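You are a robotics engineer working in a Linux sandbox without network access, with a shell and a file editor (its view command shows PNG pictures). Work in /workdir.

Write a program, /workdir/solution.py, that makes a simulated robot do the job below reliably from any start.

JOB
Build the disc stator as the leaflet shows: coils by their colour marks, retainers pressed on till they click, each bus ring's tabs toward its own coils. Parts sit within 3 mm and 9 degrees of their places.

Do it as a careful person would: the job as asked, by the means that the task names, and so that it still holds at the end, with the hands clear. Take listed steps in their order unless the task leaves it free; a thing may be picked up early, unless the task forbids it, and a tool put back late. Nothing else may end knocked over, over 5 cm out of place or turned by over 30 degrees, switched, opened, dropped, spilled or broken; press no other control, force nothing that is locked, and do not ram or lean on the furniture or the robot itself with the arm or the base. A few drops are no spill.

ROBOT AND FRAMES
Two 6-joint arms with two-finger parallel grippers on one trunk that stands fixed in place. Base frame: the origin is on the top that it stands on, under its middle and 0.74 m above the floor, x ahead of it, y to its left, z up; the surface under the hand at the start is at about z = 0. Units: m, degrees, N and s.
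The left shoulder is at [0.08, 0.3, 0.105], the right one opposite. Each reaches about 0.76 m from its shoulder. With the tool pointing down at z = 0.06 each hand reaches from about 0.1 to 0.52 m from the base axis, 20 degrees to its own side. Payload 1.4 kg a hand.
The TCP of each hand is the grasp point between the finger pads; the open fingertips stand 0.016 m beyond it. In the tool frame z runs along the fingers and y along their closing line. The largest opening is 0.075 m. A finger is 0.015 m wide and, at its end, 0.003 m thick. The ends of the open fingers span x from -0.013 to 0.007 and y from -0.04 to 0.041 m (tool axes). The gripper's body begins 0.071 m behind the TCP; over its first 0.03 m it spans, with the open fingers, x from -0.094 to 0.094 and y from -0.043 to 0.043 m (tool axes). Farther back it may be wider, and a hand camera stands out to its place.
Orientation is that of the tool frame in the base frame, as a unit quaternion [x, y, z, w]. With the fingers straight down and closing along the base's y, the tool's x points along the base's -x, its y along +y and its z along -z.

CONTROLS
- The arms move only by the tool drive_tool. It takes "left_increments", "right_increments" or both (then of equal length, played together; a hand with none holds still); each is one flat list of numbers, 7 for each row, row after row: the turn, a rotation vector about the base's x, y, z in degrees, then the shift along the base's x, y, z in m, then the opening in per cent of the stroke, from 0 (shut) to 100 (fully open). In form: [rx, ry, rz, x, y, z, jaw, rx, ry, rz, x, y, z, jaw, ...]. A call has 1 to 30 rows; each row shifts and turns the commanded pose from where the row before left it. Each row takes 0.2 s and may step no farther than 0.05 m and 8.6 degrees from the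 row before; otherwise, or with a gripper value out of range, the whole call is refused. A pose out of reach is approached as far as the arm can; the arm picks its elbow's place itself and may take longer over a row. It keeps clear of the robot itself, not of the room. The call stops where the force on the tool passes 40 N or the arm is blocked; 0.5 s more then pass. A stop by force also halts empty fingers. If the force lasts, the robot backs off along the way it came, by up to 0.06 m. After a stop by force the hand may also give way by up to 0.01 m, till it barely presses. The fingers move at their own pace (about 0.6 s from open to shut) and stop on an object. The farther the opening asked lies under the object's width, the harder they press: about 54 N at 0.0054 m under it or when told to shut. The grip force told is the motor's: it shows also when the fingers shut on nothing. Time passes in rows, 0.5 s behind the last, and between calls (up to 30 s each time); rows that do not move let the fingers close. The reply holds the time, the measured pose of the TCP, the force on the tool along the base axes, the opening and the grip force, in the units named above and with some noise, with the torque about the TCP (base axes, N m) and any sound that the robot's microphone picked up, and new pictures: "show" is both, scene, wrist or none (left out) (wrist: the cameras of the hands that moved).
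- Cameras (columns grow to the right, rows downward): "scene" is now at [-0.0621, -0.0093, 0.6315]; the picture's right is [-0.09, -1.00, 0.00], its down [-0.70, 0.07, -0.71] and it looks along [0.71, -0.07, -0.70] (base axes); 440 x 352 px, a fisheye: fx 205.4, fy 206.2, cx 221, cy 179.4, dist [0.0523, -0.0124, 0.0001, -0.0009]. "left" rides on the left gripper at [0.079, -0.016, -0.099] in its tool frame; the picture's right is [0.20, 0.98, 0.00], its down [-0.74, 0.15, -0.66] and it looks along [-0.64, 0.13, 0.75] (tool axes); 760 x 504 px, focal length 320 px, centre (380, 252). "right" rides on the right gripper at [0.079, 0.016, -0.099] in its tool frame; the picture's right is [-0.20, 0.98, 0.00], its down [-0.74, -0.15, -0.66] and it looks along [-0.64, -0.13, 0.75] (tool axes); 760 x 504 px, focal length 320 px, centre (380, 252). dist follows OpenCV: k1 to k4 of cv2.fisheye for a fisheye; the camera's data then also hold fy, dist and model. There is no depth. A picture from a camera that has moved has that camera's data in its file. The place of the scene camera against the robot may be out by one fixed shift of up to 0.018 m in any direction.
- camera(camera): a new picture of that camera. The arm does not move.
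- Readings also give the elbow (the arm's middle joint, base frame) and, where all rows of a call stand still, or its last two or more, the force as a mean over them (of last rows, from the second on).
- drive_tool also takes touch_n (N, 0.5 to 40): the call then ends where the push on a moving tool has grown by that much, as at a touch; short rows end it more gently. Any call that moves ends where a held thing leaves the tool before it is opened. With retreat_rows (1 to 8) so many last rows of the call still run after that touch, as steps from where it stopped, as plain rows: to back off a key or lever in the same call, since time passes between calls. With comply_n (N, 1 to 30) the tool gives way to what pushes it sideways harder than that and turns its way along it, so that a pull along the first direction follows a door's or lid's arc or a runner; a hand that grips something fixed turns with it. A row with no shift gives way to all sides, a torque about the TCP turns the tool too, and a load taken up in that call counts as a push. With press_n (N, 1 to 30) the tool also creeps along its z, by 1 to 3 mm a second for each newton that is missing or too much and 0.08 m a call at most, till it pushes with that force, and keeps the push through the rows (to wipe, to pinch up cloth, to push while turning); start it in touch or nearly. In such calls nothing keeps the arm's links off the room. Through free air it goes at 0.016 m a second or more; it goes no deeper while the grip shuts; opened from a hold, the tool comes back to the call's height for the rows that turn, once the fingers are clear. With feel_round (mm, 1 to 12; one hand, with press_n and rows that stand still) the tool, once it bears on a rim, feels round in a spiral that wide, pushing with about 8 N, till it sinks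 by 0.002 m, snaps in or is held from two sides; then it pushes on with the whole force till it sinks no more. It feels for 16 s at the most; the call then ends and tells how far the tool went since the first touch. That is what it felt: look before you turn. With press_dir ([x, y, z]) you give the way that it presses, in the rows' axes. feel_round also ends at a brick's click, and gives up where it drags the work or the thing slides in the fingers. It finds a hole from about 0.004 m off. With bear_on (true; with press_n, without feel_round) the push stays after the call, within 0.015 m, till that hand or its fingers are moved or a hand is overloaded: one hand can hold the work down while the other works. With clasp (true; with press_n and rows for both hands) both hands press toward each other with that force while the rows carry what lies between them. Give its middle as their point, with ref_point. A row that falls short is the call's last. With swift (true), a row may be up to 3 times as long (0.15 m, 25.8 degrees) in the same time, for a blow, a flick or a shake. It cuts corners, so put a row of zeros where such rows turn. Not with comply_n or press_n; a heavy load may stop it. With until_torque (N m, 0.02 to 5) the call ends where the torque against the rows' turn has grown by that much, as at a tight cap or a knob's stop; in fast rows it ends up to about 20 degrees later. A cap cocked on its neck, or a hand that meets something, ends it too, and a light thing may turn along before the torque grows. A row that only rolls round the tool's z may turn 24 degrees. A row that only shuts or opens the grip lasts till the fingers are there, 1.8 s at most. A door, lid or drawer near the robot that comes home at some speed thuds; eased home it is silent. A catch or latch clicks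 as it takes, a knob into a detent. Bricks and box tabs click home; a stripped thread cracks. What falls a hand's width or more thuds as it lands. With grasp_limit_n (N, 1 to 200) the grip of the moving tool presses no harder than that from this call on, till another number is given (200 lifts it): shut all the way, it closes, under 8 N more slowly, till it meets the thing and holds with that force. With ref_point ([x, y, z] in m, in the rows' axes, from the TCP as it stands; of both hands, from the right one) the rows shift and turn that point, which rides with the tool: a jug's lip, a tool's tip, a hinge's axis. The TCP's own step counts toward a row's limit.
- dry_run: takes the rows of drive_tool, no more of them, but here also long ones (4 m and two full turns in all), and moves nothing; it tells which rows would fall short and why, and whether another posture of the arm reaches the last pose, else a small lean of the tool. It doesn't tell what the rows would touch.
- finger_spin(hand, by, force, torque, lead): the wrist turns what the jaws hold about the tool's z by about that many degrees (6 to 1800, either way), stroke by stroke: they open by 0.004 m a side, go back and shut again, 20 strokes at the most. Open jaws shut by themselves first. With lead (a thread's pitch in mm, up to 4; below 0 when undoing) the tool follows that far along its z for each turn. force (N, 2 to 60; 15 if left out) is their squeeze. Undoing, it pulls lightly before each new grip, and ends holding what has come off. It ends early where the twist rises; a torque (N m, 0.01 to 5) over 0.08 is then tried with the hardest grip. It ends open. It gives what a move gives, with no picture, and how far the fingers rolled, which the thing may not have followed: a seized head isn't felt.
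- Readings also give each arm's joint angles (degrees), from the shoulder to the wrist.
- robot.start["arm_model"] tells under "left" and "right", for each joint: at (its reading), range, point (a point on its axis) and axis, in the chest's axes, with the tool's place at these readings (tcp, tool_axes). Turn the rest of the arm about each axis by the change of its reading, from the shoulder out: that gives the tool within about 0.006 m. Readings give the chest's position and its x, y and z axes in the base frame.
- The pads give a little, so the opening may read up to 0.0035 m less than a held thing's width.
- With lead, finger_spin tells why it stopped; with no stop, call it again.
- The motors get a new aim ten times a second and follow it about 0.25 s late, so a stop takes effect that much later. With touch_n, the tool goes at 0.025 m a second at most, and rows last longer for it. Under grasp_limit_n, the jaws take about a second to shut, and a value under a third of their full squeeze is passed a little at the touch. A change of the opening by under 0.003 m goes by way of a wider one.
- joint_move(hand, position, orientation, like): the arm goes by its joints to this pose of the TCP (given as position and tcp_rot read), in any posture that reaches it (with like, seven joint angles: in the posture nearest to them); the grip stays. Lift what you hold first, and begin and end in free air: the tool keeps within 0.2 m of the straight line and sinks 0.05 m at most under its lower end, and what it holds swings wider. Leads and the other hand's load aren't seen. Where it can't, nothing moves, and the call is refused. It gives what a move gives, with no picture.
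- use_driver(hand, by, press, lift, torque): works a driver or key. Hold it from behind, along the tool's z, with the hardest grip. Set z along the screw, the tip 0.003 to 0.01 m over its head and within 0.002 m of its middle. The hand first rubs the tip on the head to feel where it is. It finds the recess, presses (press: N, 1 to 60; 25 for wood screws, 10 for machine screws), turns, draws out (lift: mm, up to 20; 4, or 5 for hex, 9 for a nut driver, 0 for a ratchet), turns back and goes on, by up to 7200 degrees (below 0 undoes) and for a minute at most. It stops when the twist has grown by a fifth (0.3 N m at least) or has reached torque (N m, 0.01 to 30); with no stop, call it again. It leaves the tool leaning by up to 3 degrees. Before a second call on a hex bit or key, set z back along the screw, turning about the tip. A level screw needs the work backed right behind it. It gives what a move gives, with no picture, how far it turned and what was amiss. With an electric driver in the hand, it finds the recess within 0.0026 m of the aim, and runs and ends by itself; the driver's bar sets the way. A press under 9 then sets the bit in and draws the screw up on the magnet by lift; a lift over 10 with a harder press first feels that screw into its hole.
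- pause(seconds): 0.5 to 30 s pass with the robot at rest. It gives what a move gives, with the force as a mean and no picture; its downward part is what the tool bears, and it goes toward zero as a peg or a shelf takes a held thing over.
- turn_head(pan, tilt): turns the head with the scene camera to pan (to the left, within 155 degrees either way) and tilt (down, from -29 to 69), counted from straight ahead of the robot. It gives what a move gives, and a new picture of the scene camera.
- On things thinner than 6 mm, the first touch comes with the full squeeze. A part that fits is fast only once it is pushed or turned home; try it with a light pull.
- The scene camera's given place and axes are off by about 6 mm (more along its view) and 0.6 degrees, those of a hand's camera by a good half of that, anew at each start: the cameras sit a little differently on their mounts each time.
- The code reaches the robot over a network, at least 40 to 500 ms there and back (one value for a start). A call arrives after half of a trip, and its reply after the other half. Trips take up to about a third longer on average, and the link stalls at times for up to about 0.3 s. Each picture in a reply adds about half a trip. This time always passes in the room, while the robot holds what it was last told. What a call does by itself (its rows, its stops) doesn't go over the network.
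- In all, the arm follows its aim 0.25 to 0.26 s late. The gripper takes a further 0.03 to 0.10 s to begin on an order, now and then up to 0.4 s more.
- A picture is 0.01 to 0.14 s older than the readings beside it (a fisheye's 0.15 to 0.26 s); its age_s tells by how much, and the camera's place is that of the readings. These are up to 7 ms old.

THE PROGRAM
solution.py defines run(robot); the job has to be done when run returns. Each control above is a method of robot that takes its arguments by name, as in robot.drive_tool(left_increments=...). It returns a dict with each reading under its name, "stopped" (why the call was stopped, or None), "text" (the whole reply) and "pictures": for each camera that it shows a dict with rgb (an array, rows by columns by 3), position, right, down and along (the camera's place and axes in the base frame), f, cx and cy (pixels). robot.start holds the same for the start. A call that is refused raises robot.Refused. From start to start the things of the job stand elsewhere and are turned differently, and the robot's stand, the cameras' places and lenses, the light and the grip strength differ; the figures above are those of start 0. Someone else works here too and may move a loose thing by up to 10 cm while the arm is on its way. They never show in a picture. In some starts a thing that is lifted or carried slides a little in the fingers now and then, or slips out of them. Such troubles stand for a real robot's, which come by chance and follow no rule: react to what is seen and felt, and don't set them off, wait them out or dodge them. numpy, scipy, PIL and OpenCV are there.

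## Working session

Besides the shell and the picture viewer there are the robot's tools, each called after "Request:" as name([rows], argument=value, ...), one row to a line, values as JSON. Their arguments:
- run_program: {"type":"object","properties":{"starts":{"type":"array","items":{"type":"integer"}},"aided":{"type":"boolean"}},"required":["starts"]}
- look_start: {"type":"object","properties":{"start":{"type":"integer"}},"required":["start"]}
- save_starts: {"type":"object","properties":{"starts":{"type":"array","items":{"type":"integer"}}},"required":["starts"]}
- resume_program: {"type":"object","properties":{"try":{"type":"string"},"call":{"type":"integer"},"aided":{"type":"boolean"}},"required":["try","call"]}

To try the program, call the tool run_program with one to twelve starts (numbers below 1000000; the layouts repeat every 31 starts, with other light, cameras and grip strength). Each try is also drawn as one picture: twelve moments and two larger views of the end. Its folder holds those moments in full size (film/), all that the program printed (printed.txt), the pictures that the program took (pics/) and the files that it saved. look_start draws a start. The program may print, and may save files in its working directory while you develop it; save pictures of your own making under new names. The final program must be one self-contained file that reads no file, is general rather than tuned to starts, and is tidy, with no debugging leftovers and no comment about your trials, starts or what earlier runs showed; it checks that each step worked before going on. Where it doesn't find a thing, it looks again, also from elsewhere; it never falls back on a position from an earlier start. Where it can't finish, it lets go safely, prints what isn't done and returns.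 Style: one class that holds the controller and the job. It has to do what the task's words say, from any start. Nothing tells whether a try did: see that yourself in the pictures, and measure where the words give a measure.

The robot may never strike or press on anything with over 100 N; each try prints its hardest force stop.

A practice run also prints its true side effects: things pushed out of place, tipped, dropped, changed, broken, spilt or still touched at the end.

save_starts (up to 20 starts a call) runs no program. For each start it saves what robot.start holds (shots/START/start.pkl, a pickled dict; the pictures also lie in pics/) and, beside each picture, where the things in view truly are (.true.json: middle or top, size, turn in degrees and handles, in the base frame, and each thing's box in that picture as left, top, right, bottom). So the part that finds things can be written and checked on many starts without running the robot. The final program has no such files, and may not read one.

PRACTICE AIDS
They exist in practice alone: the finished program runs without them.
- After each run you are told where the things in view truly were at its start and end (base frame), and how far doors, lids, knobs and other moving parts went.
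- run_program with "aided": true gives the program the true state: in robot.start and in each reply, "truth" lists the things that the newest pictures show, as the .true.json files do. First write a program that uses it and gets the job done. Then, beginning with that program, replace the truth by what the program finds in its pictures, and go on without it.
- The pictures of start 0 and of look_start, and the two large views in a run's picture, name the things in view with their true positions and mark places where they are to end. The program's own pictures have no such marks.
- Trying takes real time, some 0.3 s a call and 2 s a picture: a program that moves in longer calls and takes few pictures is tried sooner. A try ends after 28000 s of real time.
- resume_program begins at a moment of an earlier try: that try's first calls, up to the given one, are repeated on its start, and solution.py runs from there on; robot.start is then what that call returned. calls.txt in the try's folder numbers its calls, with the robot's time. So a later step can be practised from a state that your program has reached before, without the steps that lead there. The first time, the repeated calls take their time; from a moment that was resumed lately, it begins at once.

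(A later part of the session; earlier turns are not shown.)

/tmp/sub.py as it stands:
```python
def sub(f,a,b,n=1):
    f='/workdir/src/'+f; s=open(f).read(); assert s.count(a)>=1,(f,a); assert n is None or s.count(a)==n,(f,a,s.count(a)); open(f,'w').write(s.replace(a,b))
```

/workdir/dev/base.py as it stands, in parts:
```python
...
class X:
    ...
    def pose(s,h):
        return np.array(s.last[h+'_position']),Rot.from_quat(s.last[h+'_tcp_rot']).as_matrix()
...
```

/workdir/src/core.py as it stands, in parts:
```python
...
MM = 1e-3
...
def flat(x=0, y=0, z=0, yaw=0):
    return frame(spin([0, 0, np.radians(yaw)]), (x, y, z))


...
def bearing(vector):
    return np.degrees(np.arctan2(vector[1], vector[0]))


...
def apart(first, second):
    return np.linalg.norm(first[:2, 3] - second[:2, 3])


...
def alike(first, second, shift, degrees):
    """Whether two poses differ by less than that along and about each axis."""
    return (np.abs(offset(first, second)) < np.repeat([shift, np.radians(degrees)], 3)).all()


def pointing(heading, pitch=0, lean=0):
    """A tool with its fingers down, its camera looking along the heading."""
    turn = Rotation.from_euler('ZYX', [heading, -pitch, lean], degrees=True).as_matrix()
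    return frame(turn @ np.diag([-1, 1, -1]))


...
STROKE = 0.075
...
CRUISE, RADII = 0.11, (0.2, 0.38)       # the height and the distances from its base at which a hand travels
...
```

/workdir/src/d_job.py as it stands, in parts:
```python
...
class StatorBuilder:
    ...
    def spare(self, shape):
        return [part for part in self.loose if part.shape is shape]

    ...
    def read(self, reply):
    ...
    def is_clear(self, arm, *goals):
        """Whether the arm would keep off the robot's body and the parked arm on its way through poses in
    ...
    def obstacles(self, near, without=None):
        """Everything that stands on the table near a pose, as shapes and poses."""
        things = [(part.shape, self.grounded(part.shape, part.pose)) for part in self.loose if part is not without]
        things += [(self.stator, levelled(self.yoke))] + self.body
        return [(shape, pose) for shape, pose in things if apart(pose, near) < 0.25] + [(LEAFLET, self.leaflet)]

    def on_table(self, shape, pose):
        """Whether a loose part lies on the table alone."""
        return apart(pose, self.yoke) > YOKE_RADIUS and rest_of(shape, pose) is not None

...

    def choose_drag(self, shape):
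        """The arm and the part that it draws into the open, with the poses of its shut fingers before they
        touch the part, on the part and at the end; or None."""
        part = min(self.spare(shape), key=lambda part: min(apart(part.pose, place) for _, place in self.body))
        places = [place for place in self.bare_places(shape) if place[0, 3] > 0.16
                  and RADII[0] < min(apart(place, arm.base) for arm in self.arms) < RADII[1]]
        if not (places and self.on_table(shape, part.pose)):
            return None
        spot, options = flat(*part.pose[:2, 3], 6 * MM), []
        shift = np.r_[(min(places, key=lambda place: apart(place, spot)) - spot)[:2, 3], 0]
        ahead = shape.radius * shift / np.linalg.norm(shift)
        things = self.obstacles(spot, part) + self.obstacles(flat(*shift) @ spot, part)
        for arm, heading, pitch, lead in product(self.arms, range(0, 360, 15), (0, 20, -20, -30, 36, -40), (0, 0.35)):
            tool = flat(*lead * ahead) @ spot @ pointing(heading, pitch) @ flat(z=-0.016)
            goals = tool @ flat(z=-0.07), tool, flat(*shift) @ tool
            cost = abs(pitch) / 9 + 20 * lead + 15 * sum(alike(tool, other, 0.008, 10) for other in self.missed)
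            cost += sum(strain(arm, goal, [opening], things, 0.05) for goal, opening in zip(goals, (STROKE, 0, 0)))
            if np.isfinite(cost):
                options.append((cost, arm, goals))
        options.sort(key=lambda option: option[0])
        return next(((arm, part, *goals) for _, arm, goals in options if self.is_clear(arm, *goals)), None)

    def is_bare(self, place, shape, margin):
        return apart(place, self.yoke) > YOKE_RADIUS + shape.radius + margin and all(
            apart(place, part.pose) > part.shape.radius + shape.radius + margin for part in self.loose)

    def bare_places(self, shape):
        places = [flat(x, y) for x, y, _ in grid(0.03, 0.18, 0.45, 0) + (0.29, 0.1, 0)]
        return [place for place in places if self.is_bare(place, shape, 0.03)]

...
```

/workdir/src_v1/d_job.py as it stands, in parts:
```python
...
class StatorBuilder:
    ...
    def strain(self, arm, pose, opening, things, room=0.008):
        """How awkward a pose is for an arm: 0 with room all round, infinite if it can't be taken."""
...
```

```bash
cd /workdir/src; cat c_arm.py; cat build.sh; cat exp_i.py; cat /tmp/sub.py
```

```text
# ---------------------------------------------------------------- arms

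JOINTS = [0, 1, 3, 4, 5, 6]
STROKE = 0.075
ROWS = 30                               # how many rows one call takes
CRUISE, RADII = 0.11, (0.2, 0.38)       # the height and the distances from its base at which a hand travels
HOVER = 0.04                            # how far over its grip a hand looks at a part
CARRY = 0.07                            # a part's height over the place where it is to be set down
PLAY = 0.012                            # how much wider than a part the fingers come down on it
PITCHES = (0, 12, -15, 24, -30, 34, -38, 43, -43)
TURN_COST = 40                          # what each turn weighs that a part needs to get upright


def describe_arm(start, name):
    """An arm's model and state. Shift, bias and tip correct the model at its base, joints and tool.
    Mount and eye are the camera in the tool's frame, as it is told and as it is. The limits keep the
    arm in front of the head's mast and its elbow bent."""
    model, chest = start['arm_model'][name], np.array(start['chest position'])
    axes, points = np.array(model['axis'])[JOINTS], np.array(model['point'])[JOINTS] + chest
    limits = np.radians(model['range'])[JOINTS] + np.radians([2, -2])
    side = np.sign(points[0, 1])
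    limits[0], limits[2, 0] = np.sort(side * np.radians([-105, 83])), np.radians(18)
    home = np.radians(model['at'])[JOINTS]
    mount = inverse(read_pose(start, name)) @ given_pose(start['pictures'][name])
    return Record(name=name, axes=axes / np.linalg.norm(axes, axis=1, keepdims=True), points=points, home=home,
                  tool=frame(Rotation.from_matrix(np.transpose(model['tool_axes'])).as_matrix(), model['tcp'] + chest),
                  base=flat(*points[0, :2]), side=side, limits=limits, shift=flat(), bias=np.zeros(6), tip=flat(),
                  mount=mount, eye=mount, angles=home, width=STROKE, opening=STROKE, held=None)


def read_pose(reply, name):
    return frame(Rotation.from_quat(reply[f'{name}_tcp_rot']).as_matrix(), reply[f'{name}_position'])


def chain(arm, angles):
    """The uncorrected model's tool pose, with the joints' axes and points."""
    pose, axes, points = np.eye(4), [], []
    for axis, point, angle in zip(arm.axes, arm.points, angles - arm.home):
        axes.append(pose[:3, :3] @ axis)
        points.append(apply(pose, point))
        turn = spin(axis * angle)
        pose = pose @ frame(turn, point - turn @ point)
    return pose @ arm.tool, np.array(axes), np.array(points)


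def unchain(arm, goal, angles):
    """The angles near the given ones at which the uncorrected model has that pose, or None."""
    for _ in range(14):
        pose, axes, points = chain(arm, angles)
        turn = Rotation.from_matrix(goal[:3, :3] @ pose[:3, :3].T).as_rotvec()
        error = np.r_[goal[:3, 3] - pose[:3, 3], 0.2 * turn]
        if np.linalg.norm(error) < 1e-5:
            return angles
        jacobian = np.c_[np.cross(axes, pose[:3, 3] - points), 0.2 * axes].T
        step = np.linalg.solve(jacobian.T @ jacobian + 1e-6 * np.eye(6), jacobian.T @ error)
        angles = angles + step * min(1, 0.5 / np.abs(step).max())
    return None


def tool_pose(arm, angles=None):
    """Where the fingers truly are at these readings."""
    return arm.shift @ chain(arm, (arm.angles if angles is None else angles) + arm.bias)[0] @ arm.tip


def solve(arm, goal, near=None, lenient=False):
    """The readings at which the fingers truly have that pose, or None if it is out of reach. Plans keep
    a margin that a lenient check, made on the way, does without."""
    wrist = apply(goal, np.array([-0.044, 0, -0.167])) - arm.base[:3, 3]
    if np.linalg.norm(wrist[:2]) > 0.62:
        return None
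    if near is None:
        near = np.radians([-bearing(wrist), 35, 75, 65, 90, (bearing(-goal[:2, 0]) - bearing(wrist) + 180) % 360 - 180])
    angles = unchain(arm, inverse(arm.shift) @ goal @ inverse(arm.tip), near + arm.bias)
    return angles - arm.bias if angles is not None and leeway(arm, angles - arm.bias) > -1.5 * lenient else None


def leeway(arm, angles):
    """How many degrees the joint that is nearest to a limit has left."""
    return np.degrees(np.minimum(angles - arm.limits[:, 0], arm.limits[:, 1] - angles).min())


def ease(arm, angles):
    """Below zero near a joint's limit, or with the elbow so straight that the sagging arm cannot be held."""
    return min(0, leeway(arm, angles), np.degrees(angles[2]) - 34)


def ascent(arm, angles, height):
    """The postures that lead up to where a hand travels, as steeply as the arm can with ease and clear of
    its own shoulder."""
    pose, path = tool_pose(arm, angles), [angles]
    for _ in range(70):
        out = pose[:3, 3] * (1, 1, 0) - arm.base[:3, 3]
        radius = np.linalg.norm(out)
        low, aside = pose[2, 3] < height - 0.005, not RADII[0] <= radius <= RADII[1]
        across = frame(place=out / radius * (0.01 if radius < RADII[0] else -0.01)) @ pose
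        upright = pose @ nudge(0.05 / (np.hypot(*pose[2, :2]) + 1e-9) * np.r_[0, 0, 0, pose[2, 1], -pose[2, 0], 0])
        steps = [(low and radius < 0.15, raised(across, 0.005)), (low, raised(pose, 0.01)),
                 (low and aside, raised(across, 0.02)), (aside, across),
                 ((low or aside) and pose[2, 2] > -0.998, upright), (low, across)]
        for pose in (step for wanted, step in steps if wanted):
            angles = solve(arm, pose, path[-1], True)
            if angles is not None and ease(arm, angles) > ease(arm, path[-1]) - 0.01:
                path.append(angles)
                break
        else:
            break
    return path


def route(arm, goal):
    """The postures that lead up, across and down to the given one."""
    hang = apply(arm.held.pose, arm.held.shape.corners)[:, 2].max() if arm.held else 0
    height = CRUISE + max(0, hang - 0.03)
    up, down = ascent(arm, arm.angles, height), ascent(arm, goal, height)
    for angles in np.linspace(up[-1], down[-1], 8)[1:-1]:
        pose = tool_pose(arm, angles)
        higher = solve(arm, raised(pose, max(0, height - 0.005 - pose[2, 3])), angles)
        up.append(angles if higher is None else higher)
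    return up[1:] + down[::-1]


def paced(arm, path, pace):
    """One posture for each row that eases through the given ones, at most so far a row."""
    knots = [arm.angles]
    for angles in path:
        knots += list(np.linspace(knots[-1], angles, 2 + int(np.abs(angles - knots[-1]).max() / 0.05))[1:])
    poses = [chain(arm, angles)[0] for angles in knots]
    steps = np.array([offset(before, after) for before, after in zip(poses, poses[1:])])
    lengths = np.maximum(np.linalg.norm(steps[:, :3], axis=1), 0.32 * np.linalg.norm(steps[:, 3:], axis=1))
    along = np.r_[0, np.cumsum(lengths + 1e-9)]
    speeds = np.arange(1., int(along[-1] / pace) + 4)
    stations = np.cumsum(np.minimum(np.minimum(speeds, speeds[::-1]), 3))
    stations *= along[-1] / stations[-1]
    return np.transpose([np.interp(stations, along, joint) for joint in np.transpose(knots)])


def batches(arm, postures):
    """The arguments of the calls that lead through the postures, in the robot's steps of 0.1 mm and 0.1 degrees."""
    rows, at = [], chain(arm, arm.angles)[0]
    for pose in (chain(arm, angles)[0] for angles in postures):
        turn = Rotation.from_matrix(pose[:3, :3] @ at[:3, :3].T).as_rotvec(degrees=True).round(1)
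        shift = (pose[:3, 3] - at[:3, 3]).round(4)
        at = frame(spin(np.radians(turn)) @ at[:3, :3], at[:3, 3] + shift)
        rows.append([*turn, *shift, 100 * arm.opening / STROKE])
    return [{f'{arm.name}_increments': np.ravel(rows[first:first + ROWS]).tolist()}
            for first in range(0, len(rows), ROWS)]


def backed(tool, distance):
    """A tool's pose moved up, square to the fingers' closing line."""
    up = UP - tool[:3, 1] * tool[2, 1]
    return frame(place=distance * up / np.linalg.norm(up)) @ tool


def grip_pose(pose, way, pitch):
    """The tool in the frame of a part that lies so, for one of its grips and a forward pitch of the fingers."""
    upright = pose[2, 2] > 0.9
    ahead = np.cross(way.axis, UP if upright else pose[2, :3])
    ahead /= np.linalg.norm(ahead)
    aim, depth = (np.interp(pitch, (-30, 0, 30), (-6, -1.5, 6)), way.depth) if upright else (0, 4 * MM)
    tool = pointing(0, pitch)
    tip = apply(tool, np.array([[-5.9, 0, 16], [6, 0, 16], [aim, 0, 16]]) * MM)
    return (frame(np.c_[ahead, way.axis, np.cross(ahead, way.axis)], way.centre)
            @ flat(-tip[2, 0], z=-depth - tip[:2, 2].min()) @ tool)


def headroom(tool, opening):
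    """How far the hand keeps over the table."""
    return min(apply(tool, finger_points(opening))[:, 2].min(), apply(tool, HAND_POINTS)[:, 2].min() - 3 * MM)


def clearance(points, things):
    """How far the points keep from the things, at the least."""
    gaps = [(apply(inverse(pose), points) @ planes[:, :3].T + planes[:, 3]).max(1).min()
            for shape, pose in things for planes in shape.bodies]
    return min(gaps, default=1)


def strain(arm, pose, openings, things, room, lenient=False):
    """How awkward a pose is for an arm: 0 with that much room all round, infinite if it can't be taken."""
    least = -1.5 * MM if lenient else MM
    angles = solve(arm, pose, None, lenient) if headroom(pose, openings[-1]) > least else None
    if angles is None:
        return np.inf
    points = apply(pose, np.vstack([HAND_POINTS] + [finger_points(opening) for opening in openings]))
    gap = min(clearance(points, things), points[:len(HAND_POINTS), 2].min())
    shortfalls = 1 - np.array([leeway(arm, angles) / 10, np.degrees(angles[2]) / 40, gap / room])
    return np.inf if gap < least else np.maximum(shortfalls, 0) @ (2, 8, 8)


def stroke_strain(arm, pose, lift, *terms):
    """The strain of coming down onto a pose from so much higher."""
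    low = strain(arm, pose, *terms)
    return low if np.isinf(low) else low + strain(arm, backed(pose, lift), *terms)


def landings(shape, tool, width):
    """The poses in which a part so held can be let go on the table, each with the pose that it then tips
    into; the best first. The last resort is to let go with the fingers straight down."""
    options, back = [], -tool[:3, 2]
    for way, share in product(shape.rests + [rest(back, 3, 0)], (0, 0.5, 1)):
        pitch = np.degrees(np.arccos(np.clip(way.up @ back, -1, 1)))
        slack = min(share * way.slack, pitch)
        if pitch - slack <= 44 and (slack > 0 or share == 0):
            up = spin(offset(flat(), aligning(way.up, back))[3:] * slack / max(pitch, 1e-6)) @ way.up
            pose = standing(shape, aligning(up, UP))
            fall = max(0, 1.1 * MM - headroom(pose @ tool, width + PLAY))
            if fall < 3.5 * MM or way.turns == 3:
                options.append(Record(pose=raised(pose, fall), final=standing(shape, pose @ aligning(way.up, up)),
                                      cost=TURN_COST * way.turns + (pitch - slack) / 6 + slack / 4 + 3 * fall / MM))
    return sorted(options, key=lambda option: option.cost)
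#!/bin/bash
cd /workdir/src
cat a_geometry.py b_vision.py c_arm.py d_job.py > core.py
if [ "$1" = final ]; then cp core.py ../solution.py; else cat core.py debug.py $1 > ../solution.py; fi
python3 -c "import ast;ast.parse(open('/workdir/solution.py').read())"

_prepare = StatorBuilder.prepare
def _corner(self):
    _prepare(self)
    rng = np.random.default_rng(int(abs(self.yoke[0, 3]) * 1e6))
    count = 0
    for n in range(150):
        if count >= 4: break
        arm = self.arms[n % 2]; b = rng.uniform(-35 if n % 2 else -75, 75)
        start = arm.base @ flat(yaw=b) @ flat(0.175); r = rng.uniform(0.085, 0.115); end = arm.base @ flat(yaw=b) @ flat(r)
        parts = [p for p in self.loose if p.shape is not LUMP and 0.16 < apart(p.pose, arm.base) < 0.45 and p.pose[2, 2] > 0.9]
        if not parts: continue
        parts = [p for p in parts if p.shape is not RETAINER or rng.random() < 0.3] or parts
        part = parts[rng.integers(len(parts))]; shape = part.shape
        if not all(self.is_bare(p, shape, 0.0) for p in (start, end)): continue
        tool = flat(*start[:2, 3], 6 * MM) @ pointing(b, -32) @ flat(z=-0.016)
        goals = flat(*start[:2, 3], 0.05) @ pointing(b, -22) @ flat(z=-0.016), tool, flat(*(end - start)[:2, 3]) @ tool
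        if any(solve(arm, g) is None for g in goals) or not self.is_clear(arm, *goals): continue
        try:
            self.missed, self.seat_costs = [], {}
            self.seat_cost = lambda *a: 0
            try: hold = self.best_hold(arm, shape, self.grounded(shape, part.pose), 20, part)
            finally: del self.seat_cost
            if hold.tool is None: continue
            for turn in rng.permutation(np.arange(0, 360, 20)):
                place = standing(shape, start @ flat(yaw=turn))
                if stroke_strain(arm, place @ hold.tool, CARRY, [hold.width + PLAY], self.obstacles(place, part), 0.008) < 6 and self.is_clear(arm, backed(place @ hold.tool, CARRY), place @ hold.tool): break
            else: continue
            self.pick(arm, part, hold)
            self.choose_spot = lambda arm: Record(pose=place, final=place)
            self.is_bare = lambda *a: True
            try: self.set_down(arm)
            finally: del self.choose_spot, self.is_bare
            part = min(self.spare(shape), key=lambda p: apart(p.pose, start))
            pose = self.grounded(shape, part.pose)
            if apart(pose, start) > 0.01: continue
            _p('PUSH', shape.name, _w(pose), '->', _w(end), 'r', r)
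            self.drag(arm, part, *goals); count += 1
        except RuntimeError as e:
            _p('ERR', e)
            for arm in self.arms:
                if arm.held:
                    with suppress(RuntimeError): self.set_down(arm)
    self.lost = None
    _p('CORNERED', *['\n    ' + p.shape.name + _w(p.pose) + ' r %.0f' % (1e3 * min(apart(p.pose, x.base) for x in self.arms)) for p in self.loose])
StatorBuilder.prepare = _corner
def sub(f,a,b,n=1):
    f='/workdir/src/'+f; s=open(f).read(); assert s.count(a)>=1,(f,a); assert n is None or s.count(a)==n,(f,a,s.count(a)); open(f,'w').write(s.replace(a,b))
```

```bash
cd /workdir; cp -r src src_v8a; cd src; cat > /tmp/e1.py <<'EOF'
exec(open('/tmp/sub.py').read())
s=open('/workdir/src/d_job.py').read()
a=s.index('    def choose_drag(self, shape):'); b=s.index('    def is_bare(self')
new='''    def choose_drag(self, shape):
        """The arm and the part that it draws toward the open, with the poses of its shut fingers before they
        touch the part, on the part and at the end; or None. Their sloped back should trail, as it rides up."""
        part = min(self.spare(shape), key=lambda part: min(apart(part.pose, place) for _, place in self.body))
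        ways = [place[:2, 3] - part.pose[:2, 3] for place in self.bare_places(shape) if place[0, 3] > 0.16
                and RADII[0] < min(apart(place, arm.base) for arm in self.arms) < RADII[1]]
        if not (ways and self.on_table(shape, part.pose)):
            return None
        way, things, options = min(ways, key=np.linalg.norm), self.obstacles(part.pose, part), []
        start = flat(*part.pose[:2, 3], 6 * MM, bearing(way))
        end = start @ flat(min(np.linalg.norm(way), 0.1))
        for arm, swing, tilt, roll, lead in product(self.arms, range(-60, 61, 30), (0, 20, 30, 40),
                                                    range(0, 360, 45), (0, 0.35)):
            tool = flat(lead * shape.radius) @ pointing(swing, -tilt) @ flat(z=-0.016, yaw=roll)
            goals = start @ tool @ flat(z=-0.07), start @ tool, end @ tool
            cost = tilt / 9 + 20 * lead + 8 * max(0, -tool[0, 0])
            cost += 15 * sum(alike(goals[1], other, 0.008, 10) for other in self.missed)
            cost += sum(strain(arm, goal, [opening], things, 0.05) for goal, opening in zip(goals, (STROKE, 0, 0)))
            if np.isfinite(cost):
                options.append((cost, arm, goals))
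        options.sort(key=lambda option: option[0])
        return next(((arm, part, *goals) for _, arm, goals in options if self.is_clear(arm, *goals)), None)

'''
open('/workdir/src/d_job.py','w').write(s[:a]+new+s[b:])
EOF
python3 /tmp/e1.py; cat debug.py; cat exp_j.py; ls ../dev
```

```text
# ======== development logging ========
import pickle as _pk, time as _tm, functools as _ft
np.set_printoptions(suppress=True, linewidth=220, precision=2)
_S = Record(n=0, depth=0, pics=[], last=None, t0=_tm.time(), quiet=0)
_F = open('dbg.txt', 'w'); _print = print
def _p(*a): _print('  ' * _S.depth + ' '.join(str(x) for x in a), file=_F, flush=True)
def print(*a):
    _p(*a)
    if not a[0].startswith('Fitted'): _print(f'#{_S.n}', *a)
def _o(e): return str(np.r_[e[:3] * 1e3, np.degrees(e[3:])].round(2))
def _w(T): return str(np.r_[T[:3, 3] * 1e3, bearing(T[:2, 0]), np.degrees(np.arccos(np.clip(T[2, 2], -1, 1)))].round(1))
class _Robot:
    def __init__(s, r): s.r = r; s.start = r.start; s.Refused = r.Refused
    def __getattr__(s, k):
        def f(**kw):
            _S.n += 1
            out = getattr(s.r, k)(**kw)
            extra = [l for l in out['text'].split('\n') if not l.startswith(('left_', 'right_', 'time', 'chest', 'head', 'left joints', 'right joints'))]
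            if k == 'drive_tool' and ([l for l in extra if not l.startswith('stops so far') or '|' in l] or 'press_n' in kw):
                h = 'left' if 'left_increments' in kw else 'right'
                _p(f'#{_S.n}', {a: b for a, b in kw.items() if 'incr' not in a}, 'F', out[h + '_ft_force'], 'z', out[h + '_position'][2], 'w', out[h + '_grip_width'], ' | '.join(extra).replace('the force on the tool changed by as much as was asked; the commanded pose now lies on the row\'s line, as far along as the tool got', 'TOUCH')[:230])
            elif k == 'dry_run' and 'every row' not in out['text']: _p(f'#{_S.n} DRY', out['text'][-170:])
            elif 'heard' in out['text'] or 'heard' in out: _p(f'#{_S.n}', k, 'HEARD', out.get('heard'), extra)
            if 'truth' in out: _S.truth = out['truth']
            return out
        return f
def _wrap(name, before=None, after=None, nest=False):
    g = getattr(StatorBuilder, name)
    @_ft.wraps(g)
    def f(self, *a, **k):
        t = _tm.process_time(); st = before(self, *a, **k) if before else None
        _S.depth += nest
        try: r = g(self, *a, **k)
        finally: _S.depth -= nest
        _S.dt = _tm.process_time() - t
        if after: after(self, r, st, *a, **k)
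        return r
    setattr(StatorBuilder, name, f)
_fit = fit
def fit(view, shape, pose, others, spread, *a):
    _S.last = r = _fit(view, shape, pose, others, spread, *a)
    if hasattr(view, 'log'): view.log.append((getattr(shape, 'name', 'leaflet' if shape is LEAFLET else 'yoke'), pose, r.pose, r.share, r.count))
    return r
def _snap(self, v, st, arm):
    v.log = []; v.n = _S.n
    _S.pics.append(dict(n=_S.n, hand=arm.name, pose=v.pose, table=v.table, tool=tool_pose(arm), width=arm.width, log=v.log, yoke=self.yoke, angles=arm.angles, leaflet=self.leaflet,
                        held=arm.held and (arm.held.shape.name, arm.held.pose), fitted=list(_S.fitted), loose=[(p.shape.name, p.pose) for p in self.loose]))
_S.fitted = []
_wrap('snap', after=_snap)
_wrap('calibrate_camera', after=lambda s, r, st, arm: _p('camera', arm.name, _o(offset(arm.mount, arm.eye)), _S.last.share))
_wrap('adjust', after=lambda s, r, st, arm, sg, *a: _p('adjust', arm.name, len(sg), 'share %.2f %d' % (_S.last.share, _S.last.count), 'rms %.2f' % np.sqrt(np.mean(r[:-15] ** 2)), np.degrees(arm.bias), _o(offset(np.eye(4), arm.tip)), _w(s.yoke)))
_wrap('survey', lambda s, *a: _p('survey'), lambda s, r, st, *a: _p('leaflet', _w(s.leaflet), *['\n    ' + p.shape.name + _w(p.pose) for p in s.loose]), 1)
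_wrap('look_at', lambda s, t, turn=0, sought=None: _p(f'#{_S.n} look', _w(t), turn, sought and sought.name))
def _nt(s, r, st, arm, v, *a):
    gone = [p for p in st if not any(q.shape is p.shape and distance(p.pose, q.pose) < 0.02 for q in s.loose)]
    new = [p for p in s.loose if not any(q.shape is p.shape and distance(p.pose, q.pose) < 0.02 and abs(p.pose[2, 2] - q.pose[2, 2]) < 0.1 for q in st)]
    _S.pics[-1]['after'] = [(p.shape.name, p.pose) for p in s.loose if p.view is v]
    if gone or new or _S.dt > 2: _p(f'  #{_S.n} notice cpu {_S.dt:.1f}', *['-' + p.shape.name + _w(p.pose) for p in gone], *['+' + p.shape.name + _w(p.pose) for p in new])
_wrap('notice', lambda s, *a: list(s.loose), _nt)
_wrap('choose_drag', after=lambda s, r, st, shape: _p(f'#{_S.n} DRAG', shape.name, r and (_w(r[1].pose), r[0].name, _w(r[3]), 'pitch %.0f' % np.degrees(np.arcsin(-r[3][2, 0])), 'lead %.0f' % (1e3 * apart(r[3] @ flat(z=0.016), r[1].pose)), r[4][:2, 3] * 1e3), 'cpu %.1f' % _S.dt))
_wrap('drag', nest=1)
_wrap('choose_part', after=lambda s, r, st, *a: _p(f'#{_S.n} NO HOLD') if r is None else _p(f'#{_S.n} t={s.reply["time"]} choose', r[0].name, r[1].shape.name, _w(r[1].pose), 'pitch %.0f' % np.degrees(np.arcsin(-(r[1].pose @ r[2].tool)[2, 0])), 'w', r[2].width, 'cost %.1f cpu %.1f' % (r[2].cost, _S.dt)))
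_wrap('choose_spot', after=lambda s, r, st, arm: _p('spot', _w(r.pose), '->', _w(r.final), 'pitch %.0f' % np.degrees(np.arcsin(-(r.pose @ inverse(arm.held.pose))[2, 0])), 'cost %.1f cpu %.1f' % (r.cost, _S.dt)))
_wrap('pick', nest=1)
_wrap('refind', after=lambda s, r, st, arm, *a: _p(f'#{_S.n} refind', _w(r[1]), 'tool', _w(tool_pose(arm)), 'cpu %.1f' % _S.dt))
def _best(v, name): return '%.2f %d' % max([(l[3], l[4]) for l in v.log if l[0] == name] or [(0, 0)])
_wrap('track_held', lambda s, arm, v, *a: arm.held.pose, lambda s, r, st, arm, v, *a: _p(f'#{_S.n} held', _o(offset(st, arm.held.pose)), _best(v, arm.held.shape.name), 'w', arm.width, '' if r else 'NOT SEEN'))
def _ty(s, r, st, arm, v):
    m = ''
    if arm.held and getattr(_S, 'seat', None) is not None: m = 'ERR ' + _o(offset(s.yoke @ _S.seat, tool_pose(arm) @ arm.held.pose))
    if arm.held or not r or _S.dt > 0.5: _p(f'   #{_S.n} yoke', _w(s.yoke), '/'.join('%.2f %d' % l[3:] for l in v.log if l[0] == 'yoke'), m, '' if r else 'NOT SEEN', 'cpu %.1f' % _S.dt)
_wrap('track_yoke', after=_ty)
def _ins(s, arm, seat, target): _S.seat = target; _p(f'#{_S.n} insert', arm.name, 'seat', _w(target), 'held', _w(inverse(arm.held.pose)))
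_wrap('insert', _ins, nest=1)
_wrap('set_down', lambda s, *a: _p(f'#{_S.n} set down'), nest=1)
def _ck(s, r, st, arm, v, seat, *a):
    _p(f'#{_S.n} CHECK {r * 1e3:.2f} {_S.last.share:.2f} {_S.last.count}', _o(offset(s.yoke @ seat.pose, _S.last.pose)), 'clicked' * s.clicked)
_wrap('height_on', after=_ck)
_wrap('fill', after=lambda s, r, st, seat: _S.fitted.append((seat.shape.name, seat.pose)))
_wrap('press_home', lambda s, *a: _p(f'#{_S.n} press home'), nest=1)
def run(robot):
    try: StatorBuilder(_Robot(robot)).build()
    finally:
        _pk.dump(_S.pics, open('log.pkl', 'wb')); print('cpu %.0f real %.0f' % (_tm.process_time(), _tm.time() - _S.t0))

def run(robot):
    job = StatorBuilder(_Robot(robot))
    for arm in job.arms: job.park(arm)
    rng = np.random.default_rng(int(abs(job.arms[0].angles[1]) * 1e6))
    job.yoke, job.leaflet = flat(0.32, 0.1, yaw=-90), flat(0.55, 0.1)
    _S.quiet = 1
    for n in range(60):
        k = rng.integers(3); centre = [job.arms[0].base, job.arms[1].base, flat()][k]
        r, b = rng.uniform(0.06, 0.15), rng.uniform(-100, 100)
        shape = [COILS[0], RETAINER, RINGS[0], RINGS[0]][rng.integers(4)]
        pose = standing(shape, centre @ flat(yaw=b) @ flat(r, yaw=rng.uniform(0, 360)))
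        part = Record(shape=shape, pose=pose, view=None); job.loose = [part]; job.seat_costs = {}
        for arm in job.arms: arm.bias = np.radians(rng.normal(size=6) * [.6, .6, 1, 2.5, 2, 2])
        n0 = _S.n; t = _tm.process_time()
        c = job.choose_part(shape); d = job.choose_drag(part)
        _p('RESULT', ['left', 'right', 'column'][k], shape.name.replace(' ', '_'), '%.0f %.0f' % (r * 1e3, b), 'hold', c and c[0].name + '%.0f' % c[2].cost, 'drag', d and d[0].name + '%.0f' % np.degrees(np.arcsin(-d[2][2, 0])), _S.n - n0, '%.1f' % (_tm.process_time() - t))
X0.pkl
ba.py
ba2.py
ba3.py
base.py
final_v7.py
fing.py
fing2.py
full.py
geo.py
kin.pkl
kin.py
kin2.py
lay.py
leaf.py
mont.py
near.py
p1.txt
p2.txt
plan.txt
reach.py
show.py
sumrun.py
sweep.py
sweep2.py
t_body.py
t_body2.py
t_cam.py
t_col.py
t_comp.py
t_comp2.py
t_guard.py
t_held.py
t_id.py
t_id2.py
t_plan.py
t_ret.py
t_route.py
t_scene.py
t_slide.py
t_vis.py
v3.py
vis0.py
yk.pkl
yk.py
```

```bash
cd /workdir/src; ./build.sh exp_i.py; awk 'length>120' core.py
```

```text
(no output)
```

Request:
run_program(starts=[2,3,5,7,9,10,11,12], aided=true)

```text
start 2: the program ran to its end; ended at 1146 s after 817 calls; force stops 1, the hardest at 45 N; side effects: none; picture: runs/040_start2/film.png
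truly, at the start (base frame, m): red coil middle [0.209, 0.225, 0.016], turned 170.0 degrees; yellow coil middle [0.176, 0.377, 0.016], turned 111.0 degrees; blue coil middle [0.446, 0.257, 0.016], turned -175.0 degrees; red coil middle [0.37, 0.395, 0.016], turned 55.0 degrees; yellow coil middle [0.42, 0.476, 0.016], turned 112.0 degrees; red bus ring middle [0.368, -0.269, 0.004], turned 150.0 degrees; yellow bus ring middle [0.286, -0.351, 0.004], turned 84.0 degrees; blue bus ring middle [0.13, -0.204, 0.004], turned 60.0 degrees; coil retainer middle [0.199, -0.105, 0.006], turned -12.0 degrees; coil retainer middle [0.19, -0.02, 0.006], turned 30.0 degrees; coil retainer middle [0.313, -0.062, 0.006], turned 171.0 degrees; coil retainer middle [0.224, -0.232, 0.006], turned -108.0 degrees; coil retainer middle [0.32, -0.119, 0.006], turned -33.0 degrees; coil retainer middle [0.375, -0.187, 0.006], turned 155.0 degrees; stator yoke middle [0.32, 0.08, 0.034], turned -90.0 degrees; leaflet middle [0.634, 0.094, 0.133], turned -83.0 degrees
truly, at the end (base frame, m): red coil middle [0.32, 0.131, 0.026], turned 90.0 degrees; yellow coil middle [0.276, 0.106, 0.026], turned 150.0 degrees; blue coil middle [0.275, 0.055, 0.026], turned -150.0 degrees; blue coil middle [0.364, 0.105, 0.026], turned 30.0 degrees; red coil middle [0.32, 0.029, 0.026], turned -90.0 degrees; yellow coil middle [0.364, 0.055, 0.026], turned -30.0 degrees; red bus ring middle [0.32, 0.08, 0.041], turned -90.0 degrees; yellow bus ring middle [0.32, 0.08, 0.049], turned -30.0 degrees; blue bus ring middle [0.32, 0.08, 0.057], turned -150.0 degrees; coil retainer middle [0.364, 0.054, 0.04], turned -113.0 degrees; coil retainer middle [0.32, 0.131, 0.04], turned 29.0 degrees; coil retainer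 middle [0.364, 0.105, 0.04], turned -25.0 degrees; coil retainer middle [0.276, 0.054, 0.04], turned -141.0 degrees; coil retainer middle [0.32, 0.029, 0.04], turned 22.0 degrees; coil retainer middle [0.276, 0.105, 0.04], turned 35.0 degrees; stator yoke middle [0.32, 0.08, 0.034], turned -90.0 degrees
#259 Planning afresh for a red coil: it is no longer as it lay.
#357 Planning afresh for a yellow coil: it slipped out of the fingers.
#392 Planning afresh for a yellow coil: it slipped out of the fingers.
#444 Planning afresh for a blue coil: the fingers do not get around it.
#817 The stator is built.
#817 cpu 82 real 969

start 3: the program ran to its end; ended at 1398 s after 741 calls; force stops 0; side effects: none; picture: runs/040_start3/film.png
truly, at the start (base frame, m): red coil middle [0.313, 0.279, 0.016], turned 73.0 degrees; yellow coil middle [0.324, 0.415, 0.016], turned -52.0 degrees; blue coil middle [0.469, 0.191, 0.016], turned 92.0 degrees; red coil middle [0.446, 0.397, 0.016], turned 50.0 degrees; yellow coil middle [0.507, 0.471, 0.016], turned -116.0 degrees; red bus ring middle [0.394, -0.226, 0.004], turned -136.0 degrees; yellow bus ring middle [0.263, -0.39, 0.004], turned -26.0 degrees; blue bus ring middle [0.175, -0.23, 0.004], turned 97.0 degrees; coil retainer middle [0.18, -0.025, 0.006], turned 5.0 degrees; coil retainer middle [0.208, -0.14, 0.006], turned 127.0 degrees; coil retainer middle [0.249, -0.013, 0.006], turned -167.0 degrees; coil retainer middle [0.34, -0.07, 0.006], turned -123.0 degrees; coil retainer middle [0.396, -0.048, 0.006], turned 176.0 degrees; coil retainer middle [0.367, -0.152, 0.006], turned 95.0 degrees; stator yoke middle [0.32, 0.13, 0.034], turned -90.0 degrees; leaflet middle [0.645, 0.195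, 0.133], turned -89.0 degrees
truly, at the end (base frame, m): red coil middle [0.321, 0.181, 0.026], turned 90.0 degrees; yellow coil middle [0.364, 0.104, 0.026], turned -30.0 degrees; blue coil middle [0.277, 0.104, 0.026], turned -150.0 degrees; blue coil middle [0.364, 0.155, 0.026], turned 30.0 degrees; red coil middle [0.321, 0.079, 0.026], turned -90.0 degrees; yellow coil middle [0.276, 0.155, 0.026], turned 150.0 degrees; blue bus ring middle [0.32, 0.13, 0.057], turned -149.0 degrees; coil retainer middle [0.364, 0.155, 0.04], turned 33.0 degrees; coil retainer middle [0.276, 0.104, 0.04], turned 126.0 degrees; coil retainer middle [0.32, 0.181, 0.04], turned 4.0 degrees; coil retainer middle [0.276, 0.155, 0.04], turned 133.0 degrees; coil retainer middle [0.32, 0.079, 0.04], turned -128.0 degrees; coil retainer middle [0.364, 0.104, 0.04], turned 110.0 degrees; stator yoke middle [0.32, 0.13, 0.034], turned -90.0 degrees
#258 Planning afresh for a red coil: the arm was held up on its way.
#292 Planning afresh for a red coil: it slipped out of the fingers.
#534 Planning afresh for a retainer: there is no room for the fingers.
#741 The stator is built.
#741 cpu 84 real 1065

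start 5: the program ran to its end; ended at 1094 s after 860 calls; force stops 0; side effects: none; picture: runs/040_start5/film.png
truly, at the start (base frame, m): red coil middle [0.287, 0.267, 0.016], turned 101.0 degrees; yellow coil middle [0.165, 0.292, 0.016], turned -55.0 degrees; blue coil middle [0.4, 0.26, 0.016], turned 68.0 degrees; red coil middle [0.483, 0.348, 0.016], turned -85.0 degrees; yellow coil middle [0.42, 0.479, 0.016], turned 3.0 degrees; red bus ring middle [0.418, -0.234, 0.004], turned -8.0 degrees; yellow bus ring middle [0.374, -0.352, 0.004], turned 46.0 degrees; blue bus ring middle [0.197, -0.261, 0.004], turned -12.0 degrees; coil retainer middle [0.222, -0.133, 0.006], turned -179.0 degrees; coil retainer middle [0.164, -0.069, 0.006], turned -150.0 degrees; coil retainer middle [0.372, -0.077, 0.006], turned -155.0 degrees; coil retainer middle [0.327, -0.225, 0.006], turned -116.0 degrees; coil retainer middle [0.446, 0.044, 0.006], turned -85.0 degrees; coil retainer middle [0.502, -0.108, 0.006], turned -122.0 degrees; stator yoke middle [0.32, 0.08, 0.034], turned -90.0 degrees; leaflet middle [0.642, 0.182, 0.133], turned -94.0 degrees
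truly, at the end (base frame, m): red coil middle [0.321, 0.029, 0.026], turned -90.0 degrees; yellow coil middle [0.364, 0.054, 0.026], turned -30.0 degrees; blue coil middle [0.364, 0.105, 0.026], turned 30.0 degrees; blue coil middle [0.277, 0.054, 0.026], turned -150.0 degrees; red coil middle [0.321, 0.131, 0.026], turned 90.0 degrees; yellow coil middle [0.276, 0.106, 0.026], turned 150.0 degrees; red bus ring middle [0.32, 0.08, 0.041], turned 90.0 degrees; yellow bus ring middle [0.32, 0.08, 0.049], turned -30.0 degrees; blue bus ring middle [0.32, 0.08, 0.057], turned 30.0 degrees; coil retainer middle [0.32, 0.131, 0.04], turned 68.0 degrees; coil retainer middle [0.364, 0.105, 0.04], turned -126.0 degrees; coil retainer middle [0.32, 0.029, 0.04], turned 90.0 degrees; coil retainer middle [0.276, 0.054, 0.04], turned -133.0 degrees; coil retainer middle [0.276, 0.105, 0.04], turned 5.0 degrees; coil retainer middle [0.364, 0.054, 0.04], turned -134.0 degrees; stator yoke middle [0.32, 0.08, 0.034], turned -90.0 degrees
#268 Planning afresh for a red coil: the fingers do not get around it.
#860 The stator is built.
#860 cpu 82 real 965

start 7: the program ran to its end; ended at 1518 s after 1135 calls; force stops 0; side effects: none; picture: runs/040_start7/film.png
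truly, at the start (base frame, m): red coil middle [0.362, 0.365, 0.016], turned 157.0 degrees; yellow coil middle [0.197, 0.341, 0.016], turned -24.0 degrees; blue coil middle [0.229, 0.555, 0.016], turned -32.0 degrees; blue coil middle [0.455, 0.373, 0.016], turned -41.0 degrees; yellow coil middle [0.312, 0.448, 0.016], turned -98.0 degrees; red bus ring middle [0.401, -0.163, 0.004], turned -64.0 degrees; yellow bus ring middle [0.457, -0.3, 0.004], turned -162.0 degrees; blue bus ring middle [0.111, -0.173, 0.004], turned -58.0 degrees; coil retainer middle [0.22, 0.033, 0.006], turned 116.0 degrees; coil retainer middle [0.166, -0.088, 0.006], turned -97.0 degrees; coil retainer middle [0.441, 0.061, 0.006], turned 175.0 degrees; coil retainer middle [0.296, -0.013, 0.006], turned 147.0 degrees; coil retainer middle [0.348, 0.034, 0.006], turned -169.0 degrees; coil retainer middle [0.387, -0.079, 0.006], turned -122.0 degrees; stator yoke middle [0.32, 0.18, 0.034], turned -90.0 degrees; leaflet middle [0.641, 0.168, 0.133], turned -90.0 degrees
truly, at the end (base frame, m): red coil middle [0.32, 0.231, 0.026], turned 90.0 degrees; yellow coil middle [0.277, 0.206, 0.026], turned 150.0 degrees; blue coil middle [0.276, 0.154, 0.026], turned -150.0 degrees; blue coil middle [0.364, 0.205, 0.026], turned 30.0 degrees; red coil middle [0.321, 0.13, 0.026], turned -90.0 degrees; yellow coil middle [0.364, 0.155, 0.026], turned -30.0 degrees; red bus ring middle [0.32, 0.18, 0.041], turned -89.0 degrees; yellow bus ring middle [0.32, 0.18, 0.049], turned -30.0 degrees; blue bus ring middle [0.32, 0.18, 0.057], turned -150.0 degrees; coil retainer middle [0.32, 0.231, 0.04], turned -63.0 degrees; coil retainer middle [0.32, 0.129, 0.04], turned -169.0 degrees;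 coil retainer middle [0.364, 0.155, 0.04], turned 87.0 degrees; coil retainer middle [0.276, 0.155, 0.04], turned 89.0 degrees; coil retainer middle [0.276, 0.206, 0.04], turned -109.0 degrees; coil retainer middle [0.364, 0.206, 0.04], turned -164.0 degrees; stator yoke middle [0.32, 0.18, 0.034], turned -90.0 degrees
#357 Planning afresh for a blue coil: it is no longer as it lay.
#419 Planning afresh for a blue coil: it is no longer as it lay.
#496 Planning afresh for a blue coil: it is no longer as it lay.
#615 Planning afresh for a blue coil: it is no longer as it lay.
#691 Planning afresh for a blue coil: it is no longer as it lay.
#1135 The stator is built.
#1135 cpu 225 real 1361

start 9: the program ran to its end; ended at 1243 s after 777 calls; force stops 0; side effects: none; picture: runs/040_start9/film.png
truly, at the start (base frame, m): red coil middle [0.286, 0.25, 0.016], turned 31.0 degrees; yellow coil middle [0.185, 0.368, 0.016], turned -7.0 degrees; blue coil middle [0.317, 0.385, 0.016], turned 39.0 degrees; blue coil middle [0.418, 0.262, 0.016], turned 161.0 degrees; red coil middle [0.396, 0.349, 0.016], turned 45.0 degrees; yellow coil middle [0.388, 0.427, 0.016], turned -11.0 degrees; red bus ring middle [0.477, -0.233, 0.004], turned 154.0 degrees; yellow bus ring middle [0.175, -0.307, 0.004], turned -136.0 degrees; blue bus ring middle [0.278, -0.228, 0.004], turned -170.0 degrees; coil retainer middle [0.229, -0.053, 0.006], turned 141.0 degrees; coil retainer middle [0.117, -0.076, 0.006], turned -40.0 degrees; coil retainer middle [0.382, -0.099, 0.006], turned -178.0 degrees; coil retainer middle [0.324, -0.133, 0.006], turned 175.0 degrees; coil retainer middle [0.432, -0.069, 0.006], turned 81.0 degrees; coil retainer middle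 [0.428, -0.125, 0.006], turned -179.0 degrees; stator yoke middle [0.32, 0.08, 0.034], turned -90.0 degrees
truly, at the end (base frame, m): red coil middle [0.321, 0.131, 0.026], turned 90.0 degrees; yellow coil middle [0.276, 0.105, 0.026], turned 150.0 degrees; blue coil middle [0.276, 0.055, 0.026], turned -150.0 degrees; blue coil middle [0.365, 0.105, 0.026], turned 30.0 degrees; red coil middle [0.32, 0.029, 0.026], turned -90.0 degrees; yellow coil middle [0.364, 0.055, 0.026], turned -30.0 degrees; red bus ring middle [0.32, 0.08, 0.041], turned -90.0 degrees; blue bus ring middle [0.32, 0.08, 0.057], turned -150.0 degrees; coil retainer middle [0.276, 0.054, 0.04], turned -160.0 degrees; coil retainer middle [0.276, 0.105, 0.04], turned -95.0 degrees; coil retainer middle [0.32, 0.131, 0.04], turned -177.0 degrees; coil retainer middle [0.364, 0.105, 0.04], turned 106.0 degrees; coil retainer middle [0.364, 0.054, 0.04], turned 96.0 degrees; coil retainer middle [0.32, 0.029, 0.04], turned -18.0 degrees; stator yoke middle [0.32, 0.08, 0.034], turned -90.0 degrees
#335 Planning afresh for a blue coil: it slipped out of the fingers.
#674 Planning afresh for a red bus ring: it is no longer as it lay.
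#724 Planning afresh for a yellow bus ring: it slipped out of the fingers.
#777 The stator is built.
#777 cpu 86 real 1021

start 10: the program ran to its end; ended at 1130 s after 754 calls; force stops 0; side effects: none; picture: runs/040_start10/film.png
truly, at the start (base frame, m): red coil middle [0.265, 0.265, 0.016], turned 37.0 degrees; yellow coil middle [0.319, 0.361, 0.016], turned -116.0 degrees; blue coil middle [0.129, 0.415, 0.016], turned -170.0 degrees; blue coil middle [0.429, 0.216, 0.016], turned -125.0 degrees; red coil middle [0.416, 0.328, 0.016], turned 174.0 degrees; yellow coil middle [0.386, 0.449, 0.016], turned 77.0 degrees; red bus ring middle [0.506, -0.272, 0.004], turned 48.0 degrees; yellow bus ring middle [0.345, -0.41, 0.004], turned -100.0 degrees; blue bus ring middle [0.285, -0.238, 0.004], turned -127.0 degrees; coil retainer middle [0.252, -0.058, 0.006], turned 65.0 degrees; coil retainer middle [0.186, -0.068, 0.006], turned -175.0 degrees; coil retainer middle [0.383, -0.052, 0.006], turned -11.0 degrees; coil retainer middle [0.237, -0.108, 0.006], turned 93.0 degrees; coil retainer middle [0.463, 0.072, 0.006], turned -18.0 degrees; coil retainer middle [0.377, -0.168, 0.006], turned -46.0 degrees; leaflet middle [0.607, 0.142, 0.133], turned -90.0 degrees
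truly, at the end (base frame, m): red coil middle [0.321, 0.131, 0.026], turned 90.0 degrees; yellow coil middle [0.276, 0.106, 0.026], turned 150.0 degrees; blue coil middle [0.364, 0.106, 0.026], turned 30.0 degrees; blue coil middle [0.277, 0.054, 0.026], turned -150.0 degrees; red coil middle [0.321, 0.029, 0.026], turned -90.0 degrees; yellow coil middle [0.365, 0.055, 0.026], turned -30.0 degrees; red bus ring middle [0.32, 0.08, 0.041], turned 90.0 degrees; yellow bus ring middle [0.32, 0.08, 0.049], turned 150.0 degrees; blue bus ring middle [0.32, 0.08, 0.057], turned 30.0 degrees; coil retainer middle [0.364, 0.106, 0.04], turned -2.0 degrees; coil retainer middle [0.32, 0.131, 0.04], turned 146.0 degrees; coil retainer middle [0.32, 0.029, 0.04], turned 179.0 degrees; coil retainer middle [0.276, 0.106, 0.04], turned -123.0 degrees; coil retainer middle [0.276, 0.055, 0.04], turned -54.0 degrees; coil retainer middle [0.364, 0.055, 0.04], turned -166.0 degrees; stator yoke middle [0.32, 0.08, 0.034], turned -90.0 degrees
#754 The stator is built.
#754 cpu 84 real 933

start 11: the program ran to its end; ended at 1192 s after 838 calls; force stops 0; side effects: none; picture: runs/040_start11/film.png
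truly, at the start (base frame, m): red coil middle [0.231, 0.291, 0.016], turned -23.0 degrees; yellow coil middle [0.297, 0.355, 0.016], turned 16.0 degrees; blue coil middle [0.173, 0.46, 0.016], turned 72.0 degrees; blue coil middle [0.349, 0.279, 0.016], turned -75.0 degrees; red coil middle [0.391, 0.35, 0.016], turned 93.0 degrees; yellow coil middle [0.486, 0.44, 0.016], turned -147.0 degrees; red bus ring middle [0.447, -0.301, 0.004], turned -175.0 degrees; yellow bus ring middle [0.228, -0.364, 0.004], turned -47.0 degrees; blue bus ring middle [0.114, -0.149, 0.004], turned 10.0 degrees; coil retainer middle [0.238, -0.018, 0.006], turned 177.0 degrees; coil retainer middle [0.228, -0.091, 0.006], turned 133.0 degrees; coil retainer middle [0.32, -0.074, 0.006], turned 62.0 degrees; coil retainer middle [0.425, -0.127, 0.006], turned 35.0 degrees; coil retainer middle [0.424, -0.064, 0.006], turned 167.0 degrees; coil retainer middle [0.478, -0.11, 0.006], turned -76.0 degrees; leaflet middle [0.601, 0.162, 0.133], turned -86.0 degrees
truly, at the end (base frame, m): red coil middle [0.27, 0.181, 0.026], turned 90.0 degrees; yellow coil middle [0.226, 0.156, 0.026], turned 150.0 degrees; blue coil middle [0.314, 0.155, 0.026], turned 30.0 degrees; blue coil middle [0.226, 0.104, 0.026], turned -150.0 degrees; red coil middle [0.27, 0.079, 0.026], turned -90.0 degrees; yellow coil middle [0.314, 0.104, 0.026], turned -30.0 degrees; red bus ring middle [0.27, 0.13, 0.041], turned -90.0 degrees; yellow bus ring middle [0.27, 0.13, 0.049], turned -30.0 degrees; blue bus ring middle [0.27, 0.13, 0.057], turned -150.0 degrees; coil retainer middle [0.27, 0.181, 0.04], turned 167.0 degrees; coil retainer middle [0.27, 0.079, 0.04], turned 9.0 degrees; coil retainer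 middle [0.226, 0.155, 0.04], turned -178.0 degrees; coil retainer middle [0.314, 0.104, 0.04], turned 176.0 degrees; coil retainer middle [0.226, 0.104, 0.04], turned -133.0 degrees; coil retainer middle [0.314, 0.155, 0.04], turned -136.0 degrees; stator yoke middle [0.27, 0.13, 0.034], turned -90.0 degrees
#285 Planning afresh for a yellow coil: it slipped out of the fingers.
#372 Planning afresh for a blue coil: it slipped out of the fingers.
#389 Planning afresh for a blue coil: it slipped out of the fingers.
#605 Planning afresh for a retainer: the arm was held up on its way.
#693 Planning afresh for a retainer: it slipped out of the fingers.
#838 The stator is built.
#838 cpu 95 real 1013

start 12: the program ran to its end; ended at 1242 s after 800 calls; force stops 0; side effects: none; picture: runs/040_start12/film.png
truly, at the start (base frame, m): red coil middle [0.154, 0.195, 0.016], turned 20.0 degrees; yellow coil middle [0.342, 0.285, 0.016], turned 85.0 degrees; blue coil middle [0.334, 0.519, 0.016], turned -140.0 degrees; blue coil middle [0.449, 0.322, 0.016], turned 0.0 degrees; red coil middle [0.385, 0.414, 0.016], turned 145.0 degrees; yellow coil middle [0.446, 0.502, 0.016], turned 6.0 degrees; red bus ring middle [0.616, -0.147, 0.004], turned 116.0 degrees; yellow bus ring middle [0.436, -0.247, 0.004], turned -173.0 degrees; blue bus ring middle [0.245, -0.223, 0.004], turned -18.0 degrees; coil retainer middle [0.169, 0.066, 0.006], turned 67.0 degrees; coil retainer middle [0.264, -0.147, 0.006], turned -153.0 degrees; coil retainer middle [0.455, 0.108, 0.006], turned -43.0 degrees; coil retainer middle [0.299, -0.068, 0.006], turned 88.0 degrees; coil retainer middle [0.383, -0.033, 0.006], turned 49.0 degrees; coil retainer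 middle [0.438, -0.147, 0.006], turned 5.0 degrees; stator yoke middle [0.32, 0.13, 0.034], turned -90.0 degrees
truly, at the end (base frame, m): red coil middle [0.321, 0.079, 0.026], turned -90.0 degrees; yellow coil middle [0.364, 0.105, 0.026], turned -30.0 degrees; blue coil middle [0.276, 0.104, 0.026], turned -150.0 degrees; blue coil middle [0.365, 0.155, 0.026], turned 30.0 degrees; red coil middle [0.321, 0.181, 0.026], turned 90.0 degrees; yellow coil middle [0.276, 0.156, 0.026], turned 150.0 degrees; red bus ring middle [0.32, 0.13, 0.041], turned -90.0 degrees; yellow bus ring middle [0.32, 0.13, 0.049], turned 150.0 degrees; blue bus ring middle [0.32, 0.13, 0.057], turned 30.0 degrees; coil retainer middle [0.364, 0.105, 0.04], turned -163.0 degrees; coil retainer middle [0.364, 0.156, 0.04], turned -99.0 degrees; coil retainer middle [0.276, 0.156, 0.04], turned 48.0 degrees; coil retainer middle [0.32, 0.181, 0.04], turned -39.0 degrees; coil retainer middle [0.276, 0.105, 0.04], turned 40.0 degrees; coil retainer middle [0.32, 0.079, 0.04], turned 63.0 degrees; stator yoke middle [0.32, 0.13, 0.034], turned -90.0 degrees
#515 Planning afresh for a retainer: there is no room for the fingers.
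#558 Planning afresh for a retainer: the arm was held up on its way.
#800 The stator is built.
#800 cpu 72 real 976
```

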